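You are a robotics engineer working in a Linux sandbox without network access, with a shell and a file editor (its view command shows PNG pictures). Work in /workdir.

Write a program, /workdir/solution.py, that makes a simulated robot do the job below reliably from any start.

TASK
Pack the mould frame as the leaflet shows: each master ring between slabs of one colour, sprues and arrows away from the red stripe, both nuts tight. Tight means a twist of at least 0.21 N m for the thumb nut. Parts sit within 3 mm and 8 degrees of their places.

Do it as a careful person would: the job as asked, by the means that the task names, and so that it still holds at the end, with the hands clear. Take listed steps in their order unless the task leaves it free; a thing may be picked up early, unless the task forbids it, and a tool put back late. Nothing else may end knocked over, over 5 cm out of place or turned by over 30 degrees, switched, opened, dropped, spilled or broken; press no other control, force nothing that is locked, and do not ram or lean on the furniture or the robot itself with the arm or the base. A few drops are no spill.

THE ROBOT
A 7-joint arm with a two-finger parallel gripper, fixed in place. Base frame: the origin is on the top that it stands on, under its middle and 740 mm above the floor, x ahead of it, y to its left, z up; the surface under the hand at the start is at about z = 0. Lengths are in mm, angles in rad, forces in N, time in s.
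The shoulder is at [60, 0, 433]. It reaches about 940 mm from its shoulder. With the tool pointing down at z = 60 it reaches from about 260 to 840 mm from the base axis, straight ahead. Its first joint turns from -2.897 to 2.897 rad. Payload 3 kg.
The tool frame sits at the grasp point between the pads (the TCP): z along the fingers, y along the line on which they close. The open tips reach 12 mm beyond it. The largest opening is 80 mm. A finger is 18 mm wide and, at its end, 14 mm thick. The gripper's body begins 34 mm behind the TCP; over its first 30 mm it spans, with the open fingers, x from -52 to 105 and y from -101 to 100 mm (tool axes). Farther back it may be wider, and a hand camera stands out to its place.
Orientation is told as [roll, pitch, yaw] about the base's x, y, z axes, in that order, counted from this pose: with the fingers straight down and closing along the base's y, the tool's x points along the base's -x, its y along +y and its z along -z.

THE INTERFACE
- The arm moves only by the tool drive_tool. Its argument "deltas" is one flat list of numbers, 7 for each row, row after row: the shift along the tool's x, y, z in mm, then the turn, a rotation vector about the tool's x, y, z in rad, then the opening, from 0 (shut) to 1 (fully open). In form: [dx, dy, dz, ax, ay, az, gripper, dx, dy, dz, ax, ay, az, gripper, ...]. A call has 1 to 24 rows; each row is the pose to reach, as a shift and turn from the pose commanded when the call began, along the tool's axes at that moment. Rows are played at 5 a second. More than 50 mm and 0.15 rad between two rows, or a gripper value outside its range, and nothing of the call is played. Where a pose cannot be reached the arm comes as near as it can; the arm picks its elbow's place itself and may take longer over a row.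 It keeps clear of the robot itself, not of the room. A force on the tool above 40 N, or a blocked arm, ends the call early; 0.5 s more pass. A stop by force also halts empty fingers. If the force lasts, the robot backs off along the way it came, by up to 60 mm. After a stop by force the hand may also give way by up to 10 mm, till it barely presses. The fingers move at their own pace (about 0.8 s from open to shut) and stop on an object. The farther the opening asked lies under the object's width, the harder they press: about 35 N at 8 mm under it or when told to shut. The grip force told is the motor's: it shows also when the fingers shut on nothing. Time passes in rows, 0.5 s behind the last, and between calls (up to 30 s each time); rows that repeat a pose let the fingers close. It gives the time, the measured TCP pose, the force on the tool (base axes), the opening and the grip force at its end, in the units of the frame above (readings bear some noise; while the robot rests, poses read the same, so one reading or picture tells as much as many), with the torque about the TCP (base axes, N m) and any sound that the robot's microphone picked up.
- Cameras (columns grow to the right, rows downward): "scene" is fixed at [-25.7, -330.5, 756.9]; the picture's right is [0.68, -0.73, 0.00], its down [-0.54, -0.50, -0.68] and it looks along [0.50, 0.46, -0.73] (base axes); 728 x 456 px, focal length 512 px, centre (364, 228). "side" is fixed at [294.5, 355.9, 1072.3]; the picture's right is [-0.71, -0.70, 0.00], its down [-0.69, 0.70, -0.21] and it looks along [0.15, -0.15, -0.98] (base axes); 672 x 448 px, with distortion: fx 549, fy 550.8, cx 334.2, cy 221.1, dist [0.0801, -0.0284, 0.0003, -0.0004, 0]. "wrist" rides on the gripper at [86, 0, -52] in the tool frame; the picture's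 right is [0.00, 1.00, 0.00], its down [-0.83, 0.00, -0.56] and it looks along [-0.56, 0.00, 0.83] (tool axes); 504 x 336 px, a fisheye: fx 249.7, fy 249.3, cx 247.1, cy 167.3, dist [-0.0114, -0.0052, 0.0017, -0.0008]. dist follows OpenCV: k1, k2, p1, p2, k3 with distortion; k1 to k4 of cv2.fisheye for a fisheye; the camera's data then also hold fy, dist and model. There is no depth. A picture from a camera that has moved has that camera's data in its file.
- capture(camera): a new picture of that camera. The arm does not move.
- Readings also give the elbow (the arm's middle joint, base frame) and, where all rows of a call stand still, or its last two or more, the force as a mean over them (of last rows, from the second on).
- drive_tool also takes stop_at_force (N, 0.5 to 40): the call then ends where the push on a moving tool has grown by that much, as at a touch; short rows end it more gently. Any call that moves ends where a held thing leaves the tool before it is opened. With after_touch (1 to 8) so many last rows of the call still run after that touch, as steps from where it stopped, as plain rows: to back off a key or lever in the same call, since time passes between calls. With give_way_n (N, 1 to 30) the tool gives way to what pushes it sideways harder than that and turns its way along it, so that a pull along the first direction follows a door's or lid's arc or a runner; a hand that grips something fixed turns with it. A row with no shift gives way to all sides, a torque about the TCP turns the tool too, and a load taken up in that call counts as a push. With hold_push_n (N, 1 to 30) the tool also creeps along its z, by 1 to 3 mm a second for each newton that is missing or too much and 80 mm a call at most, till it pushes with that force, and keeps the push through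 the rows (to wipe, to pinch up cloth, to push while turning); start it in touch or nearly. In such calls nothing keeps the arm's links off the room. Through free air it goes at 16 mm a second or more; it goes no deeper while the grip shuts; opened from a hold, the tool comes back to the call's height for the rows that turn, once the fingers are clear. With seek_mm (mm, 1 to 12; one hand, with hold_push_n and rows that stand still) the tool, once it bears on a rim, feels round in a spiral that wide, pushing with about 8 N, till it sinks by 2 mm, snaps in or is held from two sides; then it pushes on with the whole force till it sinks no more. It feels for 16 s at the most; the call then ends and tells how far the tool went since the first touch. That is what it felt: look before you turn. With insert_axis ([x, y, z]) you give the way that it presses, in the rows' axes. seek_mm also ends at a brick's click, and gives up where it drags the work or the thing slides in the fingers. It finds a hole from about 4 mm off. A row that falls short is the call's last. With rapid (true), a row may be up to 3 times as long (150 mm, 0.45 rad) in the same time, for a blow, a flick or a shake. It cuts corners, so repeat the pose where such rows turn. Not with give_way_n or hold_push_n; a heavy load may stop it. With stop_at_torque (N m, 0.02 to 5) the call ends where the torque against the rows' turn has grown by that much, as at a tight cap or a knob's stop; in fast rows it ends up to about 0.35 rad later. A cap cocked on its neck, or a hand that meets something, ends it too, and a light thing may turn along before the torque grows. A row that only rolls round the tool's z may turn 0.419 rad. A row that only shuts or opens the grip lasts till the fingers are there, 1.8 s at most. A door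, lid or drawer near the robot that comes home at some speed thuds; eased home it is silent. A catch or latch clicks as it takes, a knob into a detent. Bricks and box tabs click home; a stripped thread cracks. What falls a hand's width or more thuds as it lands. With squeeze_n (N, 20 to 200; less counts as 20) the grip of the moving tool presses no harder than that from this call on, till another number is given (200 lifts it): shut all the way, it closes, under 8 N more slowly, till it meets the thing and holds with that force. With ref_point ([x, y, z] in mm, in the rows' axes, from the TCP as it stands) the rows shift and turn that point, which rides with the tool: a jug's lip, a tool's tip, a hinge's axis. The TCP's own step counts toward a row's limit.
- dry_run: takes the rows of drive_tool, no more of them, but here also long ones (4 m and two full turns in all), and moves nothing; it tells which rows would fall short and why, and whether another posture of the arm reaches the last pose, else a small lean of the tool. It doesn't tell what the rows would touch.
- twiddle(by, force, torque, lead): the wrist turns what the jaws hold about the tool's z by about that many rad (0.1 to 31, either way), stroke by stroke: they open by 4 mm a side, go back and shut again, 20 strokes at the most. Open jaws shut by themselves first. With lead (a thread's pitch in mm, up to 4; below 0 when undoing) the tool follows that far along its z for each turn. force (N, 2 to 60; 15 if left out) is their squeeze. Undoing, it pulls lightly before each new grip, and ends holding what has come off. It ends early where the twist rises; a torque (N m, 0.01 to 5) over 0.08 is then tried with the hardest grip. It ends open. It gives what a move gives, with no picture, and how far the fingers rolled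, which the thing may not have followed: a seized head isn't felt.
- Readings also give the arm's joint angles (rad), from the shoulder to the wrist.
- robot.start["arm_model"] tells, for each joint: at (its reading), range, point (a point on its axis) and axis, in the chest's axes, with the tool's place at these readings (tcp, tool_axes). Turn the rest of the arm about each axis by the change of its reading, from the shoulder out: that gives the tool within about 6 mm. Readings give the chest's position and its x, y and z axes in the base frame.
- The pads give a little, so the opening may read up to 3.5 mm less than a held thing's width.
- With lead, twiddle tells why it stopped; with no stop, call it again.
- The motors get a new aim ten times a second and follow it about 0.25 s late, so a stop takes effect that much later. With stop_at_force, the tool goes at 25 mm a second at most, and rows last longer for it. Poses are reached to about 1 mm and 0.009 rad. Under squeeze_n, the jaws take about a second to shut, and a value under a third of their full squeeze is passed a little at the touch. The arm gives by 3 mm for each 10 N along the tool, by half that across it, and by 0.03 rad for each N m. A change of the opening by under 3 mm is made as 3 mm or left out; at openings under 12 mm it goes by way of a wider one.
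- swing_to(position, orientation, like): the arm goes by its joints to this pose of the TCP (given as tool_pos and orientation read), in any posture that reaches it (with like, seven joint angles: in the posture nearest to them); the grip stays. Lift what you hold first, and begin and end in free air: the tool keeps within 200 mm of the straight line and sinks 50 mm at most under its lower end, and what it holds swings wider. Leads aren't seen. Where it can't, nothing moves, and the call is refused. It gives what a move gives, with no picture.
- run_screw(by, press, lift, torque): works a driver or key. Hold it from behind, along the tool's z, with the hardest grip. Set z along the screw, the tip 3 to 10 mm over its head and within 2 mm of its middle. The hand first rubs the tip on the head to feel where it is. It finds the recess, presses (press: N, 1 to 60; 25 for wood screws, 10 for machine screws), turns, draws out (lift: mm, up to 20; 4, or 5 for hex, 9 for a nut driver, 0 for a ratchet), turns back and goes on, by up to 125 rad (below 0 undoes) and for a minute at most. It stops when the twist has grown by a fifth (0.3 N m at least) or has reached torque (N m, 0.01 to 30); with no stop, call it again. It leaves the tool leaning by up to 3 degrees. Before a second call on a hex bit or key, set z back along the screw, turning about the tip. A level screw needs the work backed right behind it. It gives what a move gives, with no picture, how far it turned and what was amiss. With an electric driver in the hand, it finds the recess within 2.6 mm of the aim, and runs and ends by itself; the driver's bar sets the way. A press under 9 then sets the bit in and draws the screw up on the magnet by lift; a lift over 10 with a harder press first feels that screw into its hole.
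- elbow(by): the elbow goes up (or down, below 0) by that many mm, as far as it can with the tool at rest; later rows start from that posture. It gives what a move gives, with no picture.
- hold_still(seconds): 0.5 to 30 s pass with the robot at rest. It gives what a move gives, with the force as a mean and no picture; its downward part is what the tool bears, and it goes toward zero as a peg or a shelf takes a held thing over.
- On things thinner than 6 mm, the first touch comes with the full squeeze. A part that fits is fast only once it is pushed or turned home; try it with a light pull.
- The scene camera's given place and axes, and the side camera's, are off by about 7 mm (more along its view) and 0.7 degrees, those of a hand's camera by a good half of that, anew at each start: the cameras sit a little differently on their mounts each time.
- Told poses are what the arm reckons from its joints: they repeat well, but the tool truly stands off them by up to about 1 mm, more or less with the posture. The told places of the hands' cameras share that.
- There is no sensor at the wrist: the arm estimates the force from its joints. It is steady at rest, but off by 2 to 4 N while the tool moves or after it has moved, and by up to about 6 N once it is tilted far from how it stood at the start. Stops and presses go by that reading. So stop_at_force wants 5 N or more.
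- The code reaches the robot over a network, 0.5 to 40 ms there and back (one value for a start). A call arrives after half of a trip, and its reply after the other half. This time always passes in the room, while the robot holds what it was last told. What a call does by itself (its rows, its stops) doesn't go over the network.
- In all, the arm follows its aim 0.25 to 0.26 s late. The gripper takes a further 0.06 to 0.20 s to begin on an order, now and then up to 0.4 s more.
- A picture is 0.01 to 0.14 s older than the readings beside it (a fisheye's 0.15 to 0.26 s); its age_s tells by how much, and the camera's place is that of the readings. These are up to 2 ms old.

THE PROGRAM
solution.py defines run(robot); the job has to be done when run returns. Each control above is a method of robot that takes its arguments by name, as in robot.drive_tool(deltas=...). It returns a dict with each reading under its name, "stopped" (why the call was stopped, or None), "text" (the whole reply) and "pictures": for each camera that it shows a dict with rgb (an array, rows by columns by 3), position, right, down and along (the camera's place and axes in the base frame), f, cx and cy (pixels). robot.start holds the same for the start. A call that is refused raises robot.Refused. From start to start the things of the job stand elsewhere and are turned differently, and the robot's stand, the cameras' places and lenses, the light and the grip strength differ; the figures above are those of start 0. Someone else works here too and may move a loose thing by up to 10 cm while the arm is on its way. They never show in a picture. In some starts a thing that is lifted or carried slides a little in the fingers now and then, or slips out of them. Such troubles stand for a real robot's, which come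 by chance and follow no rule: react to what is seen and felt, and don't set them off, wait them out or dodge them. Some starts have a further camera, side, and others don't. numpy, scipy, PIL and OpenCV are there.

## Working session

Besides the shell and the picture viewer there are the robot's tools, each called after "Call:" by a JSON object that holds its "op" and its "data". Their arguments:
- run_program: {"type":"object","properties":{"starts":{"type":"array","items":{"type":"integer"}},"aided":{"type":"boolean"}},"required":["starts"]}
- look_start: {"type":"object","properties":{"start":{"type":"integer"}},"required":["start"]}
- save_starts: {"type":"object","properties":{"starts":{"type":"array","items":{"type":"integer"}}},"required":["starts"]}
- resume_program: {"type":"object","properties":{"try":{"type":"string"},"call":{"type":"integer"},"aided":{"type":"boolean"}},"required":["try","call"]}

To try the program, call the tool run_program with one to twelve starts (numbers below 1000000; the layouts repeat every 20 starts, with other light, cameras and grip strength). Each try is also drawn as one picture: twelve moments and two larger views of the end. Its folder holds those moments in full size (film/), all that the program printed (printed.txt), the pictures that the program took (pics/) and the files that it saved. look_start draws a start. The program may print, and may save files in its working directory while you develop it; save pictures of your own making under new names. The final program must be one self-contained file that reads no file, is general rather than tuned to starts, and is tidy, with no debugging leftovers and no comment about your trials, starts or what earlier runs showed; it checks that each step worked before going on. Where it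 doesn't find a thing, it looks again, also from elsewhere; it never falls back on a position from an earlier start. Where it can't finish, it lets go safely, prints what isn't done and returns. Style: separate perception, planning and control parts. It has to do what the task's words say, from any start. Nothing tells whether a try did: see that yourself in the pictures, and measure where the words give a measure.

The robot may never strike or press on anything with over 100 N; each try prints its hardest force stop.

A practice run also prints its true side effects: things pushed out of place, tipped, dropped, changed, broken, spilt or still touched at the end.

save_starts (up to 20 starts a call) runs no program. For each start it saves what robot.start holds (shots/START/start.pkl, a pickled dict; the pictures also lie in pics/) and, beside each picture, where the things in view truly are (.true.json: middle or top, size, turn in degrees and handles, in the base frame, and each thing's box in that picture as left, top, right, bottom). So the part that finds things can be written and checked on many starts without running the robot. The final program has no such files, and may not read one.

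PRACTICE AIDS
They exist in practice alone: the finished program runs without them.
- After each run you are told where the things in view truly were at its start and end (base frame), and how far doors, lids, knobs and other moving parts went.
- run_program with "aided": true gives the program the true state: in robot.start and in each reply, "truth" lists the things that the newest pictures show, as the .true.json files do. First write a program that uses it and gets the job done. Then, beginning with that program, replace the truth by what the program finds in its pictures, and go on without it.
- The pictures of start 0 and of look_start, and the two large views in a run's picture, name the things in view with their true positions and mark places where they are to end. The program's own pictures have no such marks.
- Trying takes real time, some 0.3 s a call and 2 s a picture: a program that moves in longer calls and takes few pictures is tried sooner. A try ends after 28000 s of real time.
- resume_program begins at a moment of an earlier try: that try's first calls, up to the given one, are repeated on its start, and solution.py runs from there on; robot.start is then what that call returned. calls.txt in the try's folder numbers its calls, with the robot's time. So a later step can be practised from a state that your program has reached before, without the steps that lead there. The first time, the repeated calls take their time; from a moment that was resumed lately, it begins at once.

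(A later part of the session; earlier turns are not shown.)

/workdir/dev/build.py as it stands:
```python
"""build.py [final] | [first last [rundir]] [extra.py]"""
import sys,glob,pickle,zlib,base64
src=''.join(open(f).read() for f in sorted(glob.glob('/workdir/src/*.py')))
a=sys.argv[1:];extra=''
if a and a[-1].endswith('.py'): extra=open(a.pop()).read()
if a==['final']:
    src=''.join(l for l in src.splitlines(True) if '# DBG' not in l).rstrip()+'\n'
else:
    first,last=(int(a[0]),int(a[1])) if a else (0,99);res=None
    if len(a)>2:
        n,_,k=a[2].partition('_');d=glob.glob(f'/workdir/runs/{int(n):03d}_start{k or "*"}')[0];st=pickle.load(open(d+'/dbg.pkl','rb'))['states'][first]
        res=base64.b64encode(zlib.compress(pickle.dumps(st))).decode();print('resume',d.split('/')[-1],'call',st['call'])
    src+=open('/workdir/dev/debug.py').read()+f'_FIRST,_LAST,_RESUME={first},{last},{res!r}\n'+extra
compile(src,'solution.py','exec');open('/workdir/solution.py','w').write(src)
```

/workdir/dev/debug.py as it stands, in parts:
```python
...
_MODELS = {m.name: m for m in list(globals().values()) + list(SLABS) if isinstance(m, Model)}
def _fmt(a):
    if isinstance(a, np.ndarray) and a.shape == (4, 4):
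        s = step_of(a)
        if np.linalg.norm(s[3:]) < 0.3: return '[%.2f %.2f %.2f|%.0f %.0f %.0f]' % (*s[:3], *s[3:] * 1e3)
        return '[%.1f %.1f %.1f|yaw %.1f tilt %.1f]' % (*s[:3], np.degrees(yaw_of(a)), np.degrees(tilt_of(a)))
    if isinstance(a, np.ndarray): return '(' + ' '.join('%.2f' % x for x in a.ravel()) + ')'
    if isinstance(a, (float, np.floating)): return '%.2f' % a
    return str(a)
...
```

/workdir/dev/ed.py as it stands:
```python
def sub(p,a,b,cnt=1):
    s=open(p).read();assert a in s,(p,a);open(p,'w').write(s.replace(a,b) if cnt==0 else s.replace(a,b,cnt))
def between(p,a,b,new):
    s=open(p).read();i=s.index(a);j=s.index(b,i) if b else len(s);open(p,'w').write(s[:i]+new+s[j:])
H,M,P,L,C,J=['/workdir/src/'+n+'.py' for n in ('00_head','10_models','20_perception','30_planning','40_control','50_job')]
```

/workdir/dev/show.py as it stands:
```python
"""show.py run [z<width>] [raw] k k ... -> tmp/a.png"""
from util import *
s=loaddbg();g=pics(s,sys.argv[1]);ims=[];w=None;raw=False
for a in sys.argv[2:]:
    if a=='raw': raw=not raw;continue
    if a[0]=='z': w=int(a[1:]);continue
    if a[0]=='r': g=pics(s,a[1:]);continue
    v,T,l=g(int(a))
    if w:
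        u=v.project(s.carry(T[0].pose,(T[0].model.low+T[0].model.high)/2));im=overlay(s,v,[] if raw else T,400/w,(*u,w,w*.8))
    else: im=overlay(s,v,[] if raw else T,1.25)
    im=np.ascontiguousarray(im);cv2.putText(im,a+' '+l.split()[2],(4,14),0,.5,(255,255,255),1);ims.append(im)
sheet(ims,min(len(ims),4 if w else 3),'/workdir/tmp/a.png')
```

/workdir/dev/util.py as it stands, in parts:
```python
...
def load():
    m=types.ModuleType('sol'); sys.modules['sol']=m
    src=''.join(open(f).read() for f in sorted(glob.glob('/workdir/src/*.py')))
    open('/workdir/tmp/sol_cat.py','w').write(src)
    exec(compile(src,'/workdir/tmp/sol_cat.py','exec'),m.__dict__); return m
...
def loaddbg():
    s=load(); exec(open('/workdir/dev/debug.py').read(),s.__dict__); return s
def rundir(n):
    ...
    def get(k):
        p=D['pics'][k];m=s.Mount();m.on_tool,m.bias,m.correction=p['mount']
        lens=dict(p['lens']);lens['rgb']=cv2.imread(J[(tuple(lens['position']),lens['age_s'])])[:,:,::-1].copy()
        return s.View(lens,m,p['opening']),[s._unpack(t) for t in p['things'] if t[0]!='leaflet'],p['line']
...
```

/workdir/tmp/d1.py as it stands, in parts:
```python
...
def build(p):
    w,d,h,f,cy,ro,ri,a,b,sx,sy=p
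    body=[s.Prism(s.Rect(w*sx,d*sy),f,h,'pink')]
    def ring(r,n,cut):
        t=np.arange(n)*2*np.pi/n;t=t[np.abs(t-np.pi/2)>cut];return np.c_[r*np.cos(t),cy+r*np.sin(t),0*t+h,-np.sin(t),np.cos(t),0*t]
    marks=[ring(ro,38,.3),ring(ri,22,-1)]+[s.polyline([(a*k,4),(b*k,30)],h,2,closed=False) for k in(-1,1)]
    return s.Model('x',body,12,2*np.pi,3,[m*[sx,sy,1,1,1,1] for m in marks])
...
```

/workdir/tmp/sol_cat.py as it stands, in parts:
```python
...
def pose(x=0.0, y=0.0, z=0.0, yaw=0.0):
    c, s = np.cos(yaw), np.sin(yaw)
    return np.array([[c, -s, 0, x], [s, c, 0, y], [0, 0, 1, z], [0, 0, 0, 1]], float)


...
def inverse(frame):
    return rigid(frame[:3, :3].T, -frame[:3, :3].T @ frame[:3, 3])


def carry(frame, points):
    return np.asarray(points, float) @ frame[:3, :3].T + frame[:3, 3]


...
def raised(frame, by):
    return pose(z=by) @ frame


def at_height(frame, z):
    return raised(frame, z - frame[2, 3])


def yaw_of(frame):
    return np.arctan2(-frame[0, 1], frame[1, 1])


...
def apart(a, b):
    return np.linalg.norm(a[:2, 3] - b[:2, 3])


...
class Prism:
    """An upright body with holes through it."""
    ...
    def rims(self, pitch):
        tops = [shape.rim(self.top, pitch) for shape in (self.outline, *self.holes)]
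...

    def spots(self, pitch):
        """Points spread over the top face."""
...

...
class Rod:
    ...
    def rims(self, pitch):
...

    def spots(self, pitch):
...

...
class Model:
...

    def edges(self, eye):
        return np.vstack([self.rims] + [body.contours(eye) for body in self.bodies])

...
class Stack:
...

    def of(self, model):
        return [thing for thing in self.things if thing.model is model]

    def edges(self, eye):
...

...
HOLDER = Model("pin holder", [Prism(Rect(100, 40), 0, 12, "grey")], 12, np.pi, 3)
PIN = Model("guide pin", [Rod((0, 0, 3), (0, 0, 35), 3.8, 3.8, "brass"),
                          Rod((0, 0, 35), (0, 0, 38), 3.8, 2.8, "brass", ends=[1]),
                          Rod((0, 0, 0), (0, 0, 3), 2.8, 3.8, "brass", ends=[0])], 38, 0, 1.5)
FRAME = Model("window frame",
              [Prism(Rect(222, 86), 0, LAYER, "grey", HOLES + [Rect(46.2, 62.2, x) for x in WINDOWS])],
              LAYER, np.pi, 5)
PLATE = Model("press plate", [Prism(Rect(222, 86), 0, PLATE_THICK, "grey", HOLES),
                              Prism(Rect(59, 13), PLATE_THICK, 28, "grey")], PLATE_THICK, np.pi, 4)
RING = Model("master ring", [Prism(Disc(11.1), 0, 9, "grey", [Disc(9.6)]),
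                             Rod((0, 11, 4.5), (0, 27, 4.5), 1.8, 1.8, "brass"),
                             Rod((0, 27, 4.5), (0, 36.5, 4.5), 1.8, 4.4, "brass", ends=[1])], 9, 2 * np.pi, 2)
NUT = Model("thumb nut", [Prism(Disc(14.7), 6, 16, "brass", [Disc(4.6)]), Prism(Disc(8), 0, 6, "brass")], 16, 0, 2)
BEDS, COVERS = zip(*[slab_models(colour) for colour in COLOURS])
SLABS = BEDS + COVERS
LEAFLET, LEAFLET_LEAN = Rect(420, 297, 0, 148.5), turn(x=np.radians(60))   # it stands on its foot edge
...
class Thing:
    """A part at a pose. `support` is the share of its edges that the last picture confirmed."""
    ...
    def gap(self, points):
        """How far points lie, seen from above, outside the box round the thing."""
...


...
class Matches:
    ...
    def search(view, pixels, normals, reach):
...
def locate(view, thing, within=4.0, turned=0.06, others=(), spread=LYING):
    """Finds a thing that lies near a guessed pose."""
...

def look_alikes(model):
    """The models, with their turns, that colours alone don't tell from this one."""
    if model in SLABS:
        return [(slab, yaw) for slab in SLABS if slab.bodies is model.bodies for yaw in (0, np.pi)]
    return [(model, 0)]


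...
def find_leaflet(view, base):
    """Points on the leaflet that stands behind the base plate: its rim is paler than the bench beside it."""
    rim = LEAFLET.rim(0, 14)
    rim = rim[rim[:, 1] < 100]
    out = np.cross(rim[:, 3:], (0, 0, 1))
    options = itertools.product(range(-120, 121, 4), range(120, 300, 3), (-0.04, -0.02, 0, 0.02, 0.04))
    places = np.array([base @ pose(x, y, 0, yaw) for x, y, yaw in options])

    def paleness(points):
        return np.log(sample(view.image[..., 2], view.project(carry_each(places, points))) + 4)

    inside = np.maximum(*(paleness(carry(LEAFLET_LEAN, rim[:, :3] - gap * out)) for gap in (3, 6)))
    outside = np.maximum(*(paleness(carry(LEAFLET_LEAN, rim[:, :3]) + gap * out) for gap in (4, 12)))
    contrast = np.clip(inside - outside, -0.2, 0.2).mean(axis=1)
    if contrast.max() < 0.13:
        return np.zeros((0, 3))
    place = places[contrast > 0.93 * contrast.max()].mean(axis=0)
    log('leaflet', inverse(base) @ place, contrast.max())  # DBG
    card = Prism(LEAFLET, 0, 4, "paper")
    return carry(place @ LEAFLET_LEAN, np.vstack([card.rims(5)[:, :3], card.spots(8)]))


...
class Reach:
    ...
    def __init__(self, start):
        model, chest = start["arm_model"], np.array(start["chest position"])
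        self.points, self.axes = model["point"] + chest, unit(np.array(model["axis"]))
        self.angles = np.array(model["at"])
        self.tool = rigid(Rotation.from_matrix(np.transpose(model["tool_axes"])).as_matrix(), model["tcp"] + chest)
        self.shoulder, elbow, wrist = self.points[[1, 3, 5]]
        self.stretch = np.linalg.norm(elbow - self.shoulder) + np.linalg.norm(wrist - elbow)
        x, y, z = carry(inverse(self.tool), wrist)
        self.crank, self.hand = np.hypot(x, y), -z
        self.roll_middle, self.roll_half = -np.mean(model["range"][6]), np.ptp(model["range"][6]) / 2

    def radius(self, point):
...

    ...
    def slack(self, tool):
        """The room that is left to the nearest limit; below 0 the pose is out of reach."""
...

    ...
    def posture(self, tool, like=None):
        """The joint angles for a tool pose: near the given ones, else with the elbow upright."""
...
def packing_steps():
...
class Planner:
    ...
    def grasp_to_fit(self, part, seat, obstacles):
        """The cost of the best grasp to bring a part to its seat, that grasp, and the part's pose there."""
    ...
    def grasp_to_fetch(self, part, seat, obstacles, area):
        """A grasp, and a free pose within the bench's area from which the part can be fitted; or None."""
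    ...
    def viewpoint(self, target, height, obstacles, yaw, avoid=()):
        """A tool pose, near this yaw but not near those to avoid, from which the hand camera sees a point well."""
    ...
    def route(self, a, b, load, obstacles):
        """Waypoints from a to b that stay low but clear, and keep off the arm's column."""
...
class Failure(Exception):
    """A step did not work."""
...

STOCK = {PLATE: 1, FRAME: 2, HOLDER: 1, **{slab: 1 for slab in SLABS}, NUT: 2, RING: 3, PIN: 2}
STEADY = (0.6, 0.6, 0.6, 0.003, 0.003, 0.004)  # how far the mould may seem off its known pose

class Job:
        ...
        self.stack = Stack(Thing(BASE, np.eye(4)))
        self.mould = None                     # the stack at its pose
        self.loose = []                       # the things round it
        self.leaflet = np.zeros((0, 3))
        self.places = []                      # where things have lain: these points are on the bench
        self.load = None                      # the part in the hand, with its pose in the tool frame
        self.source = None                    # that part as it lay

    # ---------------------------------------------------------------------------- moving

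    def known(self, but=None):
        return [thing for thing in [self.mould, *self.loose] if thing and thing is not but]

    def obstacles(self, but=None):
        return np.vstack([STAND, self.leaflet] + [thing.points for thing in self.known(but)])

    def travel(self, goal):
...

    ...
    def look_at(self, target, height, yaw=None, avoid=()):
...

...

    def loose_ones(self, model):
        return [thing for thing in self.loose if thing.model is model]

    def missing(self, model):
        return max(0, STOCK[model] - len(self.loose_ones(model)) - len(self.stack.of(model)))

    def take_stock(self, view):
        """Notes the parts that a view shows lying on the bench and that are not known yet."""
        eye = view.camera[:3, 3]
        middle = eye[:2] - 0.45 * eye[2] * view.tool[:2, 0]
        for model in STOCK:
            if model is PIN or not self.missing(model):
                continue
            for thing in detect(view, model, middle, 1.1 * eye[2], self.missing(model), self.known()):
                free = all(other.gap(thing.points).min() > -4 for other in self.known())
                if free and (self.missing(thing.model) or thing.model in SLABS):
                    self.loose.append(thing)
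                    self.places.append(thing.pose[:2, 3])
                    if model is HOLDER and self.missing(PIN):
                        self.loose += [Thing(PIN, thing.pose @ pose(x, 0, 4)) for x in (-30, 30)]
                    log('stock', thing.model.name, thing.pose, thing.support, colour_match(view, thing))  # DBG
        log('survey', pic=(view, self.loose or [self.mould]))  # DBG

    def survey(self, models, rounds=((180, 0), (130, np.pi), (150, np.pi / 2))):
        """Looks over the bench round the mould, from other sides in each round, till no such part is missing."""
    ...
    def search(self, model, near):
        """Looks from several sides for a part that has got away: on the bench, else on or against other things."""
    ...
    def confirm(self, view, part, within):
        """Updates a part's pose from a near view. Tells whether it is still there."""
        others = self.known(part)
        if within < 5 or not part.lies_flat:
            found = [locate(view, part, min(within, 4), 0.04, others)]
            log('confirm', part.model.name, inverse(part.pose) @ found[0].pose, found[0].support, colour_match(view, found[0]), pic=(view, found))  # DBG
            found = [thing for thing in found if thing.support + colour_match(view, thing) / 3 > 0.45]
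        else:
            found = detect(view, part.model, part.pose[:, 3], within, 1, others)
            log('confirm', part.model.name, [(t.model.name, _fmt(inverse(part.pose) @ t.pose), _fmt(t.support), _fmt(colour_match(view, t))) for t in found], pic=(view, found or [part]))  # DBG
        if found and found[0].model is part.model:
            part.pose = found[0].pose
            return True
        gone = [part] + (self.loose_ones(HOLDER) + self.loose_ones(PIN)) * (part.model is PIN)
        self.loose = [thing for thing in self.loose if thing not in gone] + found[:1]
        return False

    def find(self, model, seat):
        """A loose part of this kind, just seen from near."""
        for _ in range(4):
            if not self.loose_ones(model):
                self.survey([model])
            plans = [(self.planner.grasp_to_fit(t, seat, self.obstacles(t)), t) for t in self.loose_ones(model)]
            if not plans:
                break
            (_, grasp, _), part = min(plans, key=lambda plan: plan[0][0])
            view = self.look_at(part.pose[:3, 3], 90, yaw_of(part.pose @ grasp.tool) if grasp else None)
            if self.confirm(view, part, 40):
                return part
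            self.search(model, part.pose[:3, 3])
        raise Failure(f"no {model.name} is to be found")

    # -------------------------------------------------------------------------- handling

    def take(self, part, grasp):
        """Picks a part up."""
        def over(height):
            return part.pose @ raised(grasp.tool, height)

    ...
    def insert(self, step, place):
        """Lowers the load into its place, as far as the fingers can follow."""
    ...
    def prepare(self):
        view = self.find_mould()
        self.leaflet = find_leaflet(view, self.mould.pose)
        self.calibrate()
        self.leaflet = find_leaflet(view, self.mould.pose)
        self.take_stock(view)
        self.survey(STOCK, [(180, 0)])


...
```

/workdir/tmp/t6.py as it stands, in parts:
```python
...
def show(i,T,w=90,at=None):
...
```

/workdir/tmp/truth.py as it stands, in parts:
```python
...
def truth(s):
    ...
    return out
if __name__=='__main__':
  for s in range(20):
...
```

```bash
cd /workdir && python3 - <<'E'
import sys;sys.path.insert(0,'/workdir/dev')
from ed import *
sub(P,'Prism(LEAFLET, 0, 4, "paper")','Prism(LEAFLET, 0, 1, "paper")')
sub(J,'''STOCK = {PLATE: 1, FRAME: 2, HOLDER: 1, **{slab: 1 for slab in SLABS}, NUT: 2, RING: 3, PIN: 2}
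''','''STOCK = {PLATE: 1, FRAME: 2, HOLDER: 1, NUT: 2, RING: 3, PIN: 2, **dict.fromkeys(SLABS, 2)}   # slabs count by colour
''')
sub(J,'''        return [thing for thing in self.loose if thing.model is model]''','''        return alike(self.loose, model)''')
sub(J,'''len(self.loose_ones(model)) - len(self.stack.of(model)))''','''len(alike(self.loose + self.stack.things, model)))''')
between(M,'    def of(self, model):','    def edges(self, eye):\n        own','')
sub(P,'def look_alikes(','''def alike(things, model):
    return [thing for thing in things if thing.model.bodies is model.bodies]


def look_alikes(''')
between(J,'    def loose_ones(','    def missing(','')
sub(J,'def take_stock(self, view):','def take_stock(self, view, models=(PLATE, FRAME, HOLDER, *BEDS, NUT, RING)):')
sub(J,'''        for model in STOCK:
            if model is PIN or not self.missing(model):
                continue
''','''        for model in filter(self.missing, models):
''')
sub(J,'''                free = all(other.gap(thing.points).min() > -4 for other in self.known())
                if free and (self.missing(thing.model) or thing.model in SLABS):
''','''                if self.missing(model) and all(other.gap(thing.points).min() > -4 for other in self.known()):
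''')
sub(J,'(self.loose_ones(HOLDER) + self.loose_ones(PIN))','(alike(self.loose, HOLDER) + alike(self.loose, PIN))')
between(J,'    def find(self','    # ------','''    def find(self, model, seat):
        """A loose part of this kind, just seen from near, as are its neighbours."""
        for _ in range(4):
            if not any(thing.model is model for thing in self.loose):
                self.survey([model])
            parts = [thing for thing in self.loose if thing.model is model] or alike(self.loose, model)[:1]
            if not parts:
                break
            plans = [(self.planner.grasp_to_fit(part, seat, self.obstacles(part)), part) for part in parts]
            (_, grasp, _), part = min(plans, key=lambda plan: plan[0][0])
            view = self.look_at(part.pose[:3, 3], 90, yaw_of(part.pose @ grasp.tool) if grasp else None)
            if self.confirm(view, part, 40):
                for other in self.loose:
                    if other is not part and other.gap(part.points).min() < 50:
                        seen = locate(view, other, others=self.known(other))
                        other.pose = seen.pose if seen.support > 0.7 else other.pose
                return part
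            self.search(model, part.pose[:3, 3])
        raise Failure(f"no {model.name} is to be found")

''')
sub(J,'''        self.take_stock(view)
        self.survey(STOCK''','''        self.take_stock(view, [PLATE, FRAME])
        self.survey(STOCK''')
E
cat > dev/plantest.py <<'E'
"""plantest.py seed|- layouts... : planner on true layouts (seed: move things at random)"""
import sys,time;sys.path.insert(0,'/workdir/dev');sys.path.insert(0,'/workdir/tmp')
from util import *
from truth import truth
s=loaddbg()
class R: pass
def world(k):
    r=R();r.start=pickle.load(open(f'/workdir/shots/{k}/start.pkl','rb'));j=s.Job(r)
    b=(497,153,-135) if k in (0,1,6,9,15,18,19) else (459,-243,180) if k in (3,5,7,16) else (244,461,-90) if k==8 else (533,118,-135)
    j.mould=s.Thing(j.stack,s.pose(b[0],b[1],0,np.radians(b[2])))
    card=s.Prism(s.LEAFLET,0,1,'p');j.leaflet=s.carry(j.mould.pose@s.pose(*{1:(24,194),2:(43,191),8:(38,190),5:(8,193)}.get(k,(0,198)))@s.LEAFLET_LEAN,np.vstack([card.rims(5)[:,:3],card.spots(8)]))
    for t in truth(k):
        m=s._MODELS.get(t['name'].replace('rubber ',''))
        if m: j.loose.append(s.Thing(m,s.pose(*t['centre'][:2],4*(m is s.PIN),np.radians(t['yaw']))@s.pose(0,-12.7*(m is s.RING))))
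    P=s.alike(j.loose,s.PIN)
    if len(P)==2: j.loose.append(s.Thing(s.HOLDER,s.pose(*(P[0].pose[:2,3]+P[1].pose[:2,3])/2,0,s.yaw_of(P[0].pose))))
    j.places=[t.pose[:2,3].copy() for t in j.loose];j.rng=np.array(r.start['arm_model']['range']);return j
def rows(j,a,way):
    out=[]
    for b in way: out+=[j.planner.between(a,b,x) for x in (.5,1)];a=b
    return out
def check(j,a,b,load,tag,msg):
    W=rows(j,a,j.planner.route(a,b,load,j.obstacles()));m=min(j.reach.slack(p) for p in W)
    if m<-2: msg.append(f'{tag} slack {m:.0f}')
    if max(p[2,3] for p in W)>200: msg.append(f'{tag} high')
def step(j,st):
    seat=j.mould.pose@st.seat;msg=[]
    for rep in range(3):
        parts=[t for t in j.loose if t.model is st.model]
        if not parts: return []
        (c,g,place),part=min([(j.planner.grasp_to_fit(p,seat,j.obstacles(p)),p) for p in parts],key=lambda p:p[0][0])
        v=j.planner.viewpoint(part.pose[:3,3],90,j.obstacles(),s.yaw_of(part.pose@g.tool) if g else 0.3)
        if v is None: msg.append('NOVIEW');break
        if v[2,3]>100: msg.append('view z%d'%v[2,3])
        if g is None:
            t=time.time();plan=j.planner.grasp_to_fetch(part,seat,j.obstacles(part),cv2.convexHull(np.float32(j.places)))
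            if plan is None: msg.append('NOFETCH r%.0f %s'%(j.reach.radius(part.pose[:,3]),s._fmt(s.inverse(j.mould.pose)@part.pose)));break
            gg,place=plan;msg.append('fetch %.0fmm %.0fs'%(s.apart(place,part.pose),time.time()-t))
        else: gg=g
        q=j.reach.posture(part.pose@gg.tool);mq=np.minimum(q-j.rng[:,0],j.rng[:,1]-q)
        if mq.min()<.02: msg.append('joint%d %.2f'%(mq.argmin()+1,mq.min()))
        check(j,v,s.at_height(part.pose@gg.tool,90),None,'to',msg)
        j.loose.remove(part);check(j,s.raised(part.pose@gg.tool,20),s.raised(place@gg.tool,st.hover+9 if g else 22),s.Thing(part.model,s.inverse(gg.tool)),'carry',msg)
        if g: return msg
        part=s.Thing(part.model,place);j.loose.append(part)
    j.loose.remove(part);return msg
if __name__=='__main__':
  for k in map(int,sys.argv[2:]):
    j=world(k);out=[];rng=np.random.default_rng([int(sys.argv[1]),k]) if sys.argv[1]!='-' else None
    for st in s.packing_steps():
        if rng and st.model is not s.PIN:
            for t in [t for t in j.loose if t.model is st.model][:1]:
                for _ in range(30):
                    a=rng.uniform(0,7);d=rng.uniform(50,90);n=s.Thing(t.model,s.pose(d*np.cos(a),d*np.sin(a))@t.pose@s.pose(yaw=rng.uniform(-.3,.3)))
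                    O=j.obstacles(t);loc=s.carry(s.inverse(j.mould.pose),n.points)
                    if n.gap(O[len(s.STAND):]).min()>8 and n.gap(s.STAND).min()>0 and loc[:,0].max()<365: t.pose=n.pose;break
        m=step(j,st);j.stack.things.append(s.Thing(st.model,st.seat))
        if rng: m=[x for x in m if not x.startswith(('fetch','view'))]
        if m: out.append(st.model.name+': '+', '.join(m))
    print(k,' | '.join(out),flush=True)
E
(python3 dev/plantest.py - 0 1 2 3 4 5 6 7 8 9 > tmp/p1.txt 2>&1 &) ; timeout 500 python3 dev/plantest.py - 10 11 12 13 14 15 16 17 18 19; sleep 15; cat tmp/p1.txt
```

```text
10 blue bed: view z140, fetch 97mm 0s | window frame: fetch 80mm 0s, to slack -5 | orange cover: view z140, fetch 97mm 0s | blue cover: fetch 25mm 2s
11 window frame: fetch 105mm 0s, to slack -7 | orange cover: fetch 65mm 0s
12 window frame: fetch 90mm 0s, to slack -3 | orange cover: view z140, fetch 97mm 0s
13 window frame: fetch 92mm 0s | pink cover: fetch 18mm 1s | orange cover: view z140, fetch 97mm 0s | blue cover: fetch 40mm 2s
14 window frame: fetch 97mm 0s | orange cover: view z140, fetch 108mm 0s | blue cover: fetch 25mm 2s
15 blue bed: fetch 40mm 0s | window frame: fetch 141mm 0s | orange cover: view z140, fetch 90mm 0s | blue cover: fetch 25mm 2s
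16 orange cover: view z140, fetch 97mm 0s
17 blue bed: fetch 51mm 0s | window frame: fetch 121mm 0s, to slack -3 | pink cover: fetch 25mm 2s | orange cover: view z140, fetch 127mm 0s
18 pink bed: fetch 40mm 2s | blue bed: fetch 65mm 0s | window frame: fetch 153mm 0s | orange cover: view z140, fetch 90mm 0s
19 blue bed: fetch 131mm 0s | window frame: fetch 121mm 0s, to slack -12 | orange cover: fetch 54mm 0s | blue cover: fetch 25mm 2s
0 window frame: fetch 141mm 0s, to slack -5 | orange cover: fetch 65mm 0s | blue cover: fetch 51mm 2s
1 blue bed: fetch 127mm 0s | window frame: fetch 115mm 0s, joint6 -0.00, to slack -22, carry slack -7 | orange cover: view z140, fetch 109mm 0s | blue cover: fetch 18mm 2s
2 window frame: fetch 115mm 0s | orange cover: fetch 57mm 0s | blue cover: fetch 25mm 2s
3 window frame: joint6 -0.01, to slack -24, carry slack -18 | orange cover: fetch 72mm 0s | blue cover: fetch 18mm 1s
4 window frame: fetch 130mm 0s | orange cover: fetch 74mm 0s
5 orange cover: view z140, fetch 90mm 0s | blue cover: fetch 36mm 2s
6 window frame: fetch 141mm 0s, to slack -3 | orange cover: view z140, fetch 97mm 0s | blue cover: fetch 18mm 2s
7 window frame: fetch 74mm 0s, to slack -11 | orange cover: fetch 74mm 0s | blue cover: fetch 36mm 2s
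8 blue bed: fetch 90mm 0s | window frame: fetch 25mm 0s | orange cover: fetch 90mm 0s | blue cover: fetch 18mm 2s
9 window frame: to slack -2 | blue bed: fetch 51mm 0s | window frame: fetch 115mm 0s | orange cover: view z140, fetch 97mm 0s
```

```bash
cd /workdir && (timeout 550 python3 dev/plantest.py 1 $(seq 0 19) > tmp/p1.txt 2>&1 &) ; timeout 550 python3 dev/plantest.py 2 $(seq 0 19) > tmp/p2.txt; sleep 20; cat tmp/p1.txt tmp/p2.txt | tr '|' '\n' | grep -E 'NO|joint|high|Error|slack -[2-9][0-9]'
```

```text
 thumb nut: carry high
 orange cover: NOFETCH r901 [-404.9 166.9 0.0
 orange cover: NOFETCH r874 [-435.7 15.9 0.0
4 window frame: joint6 -0.01, to slack -24, carry slack -9 
 orange cover: NOFETCH r865 [-410.2 -1.9 0.0
8 blue bed: NOFETCH r878 [-413.47 -101.96 0.00
 orange cover: NOFETCH r886 [-382.5 87.9 0.0
12 window frame: joint6 0.02, to slack -17, carry slack -2
 orange cover: NOFETCH r880 [-406.07 57.02 0.00
16 orange cover: NOFETCH r898 [-450.3 47.9 0.0
17 orange cover: NOFETCH r888 [-399.10 96.80 0.00
 orange cover: NOFETCH r887 [-437.8 36.0 0.0
1 window frame: joint6 -0.00, to slack -22, carry slack -7 
 orange cover: NOFETCH r822 [-291.2 215.4 0.0
2 orange cover: NOFETCH r875 [-400.5 59.0 0.0
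5 orange cover: NOFETCH r877 [-430.2 42.1 0.0
6 window frame: joint6 -0.00, to slack -22, carry slack -16 
 orange cover: NOFETCH r878 [-445.66 -37.49 0.00
10 window frame: joint6 0.01, to slack -20, carry slack -4 
 orange cover: NOFETCH r920 [-417.88 134.54 0.00
11 window frame: joint6 0.01, to slack -19, carry slack -3
12 orange cover: NOFETCH r888 [-425.3 28.9 0.0
15 window frame: joint6 0.02, to slack -17, carry slack -2 
 orange cover: NOFETCH r881 [-442.26 -5.99 0.00
17 orange cover: NOFETCH r862 [-412.98 -19.98 0.00
19 blue bed: NOFETCH r878 [-442.7 -24.9 0.0
```

```bash
cd /workdir
python3 dev/build.py
```

```text
(no output)
```

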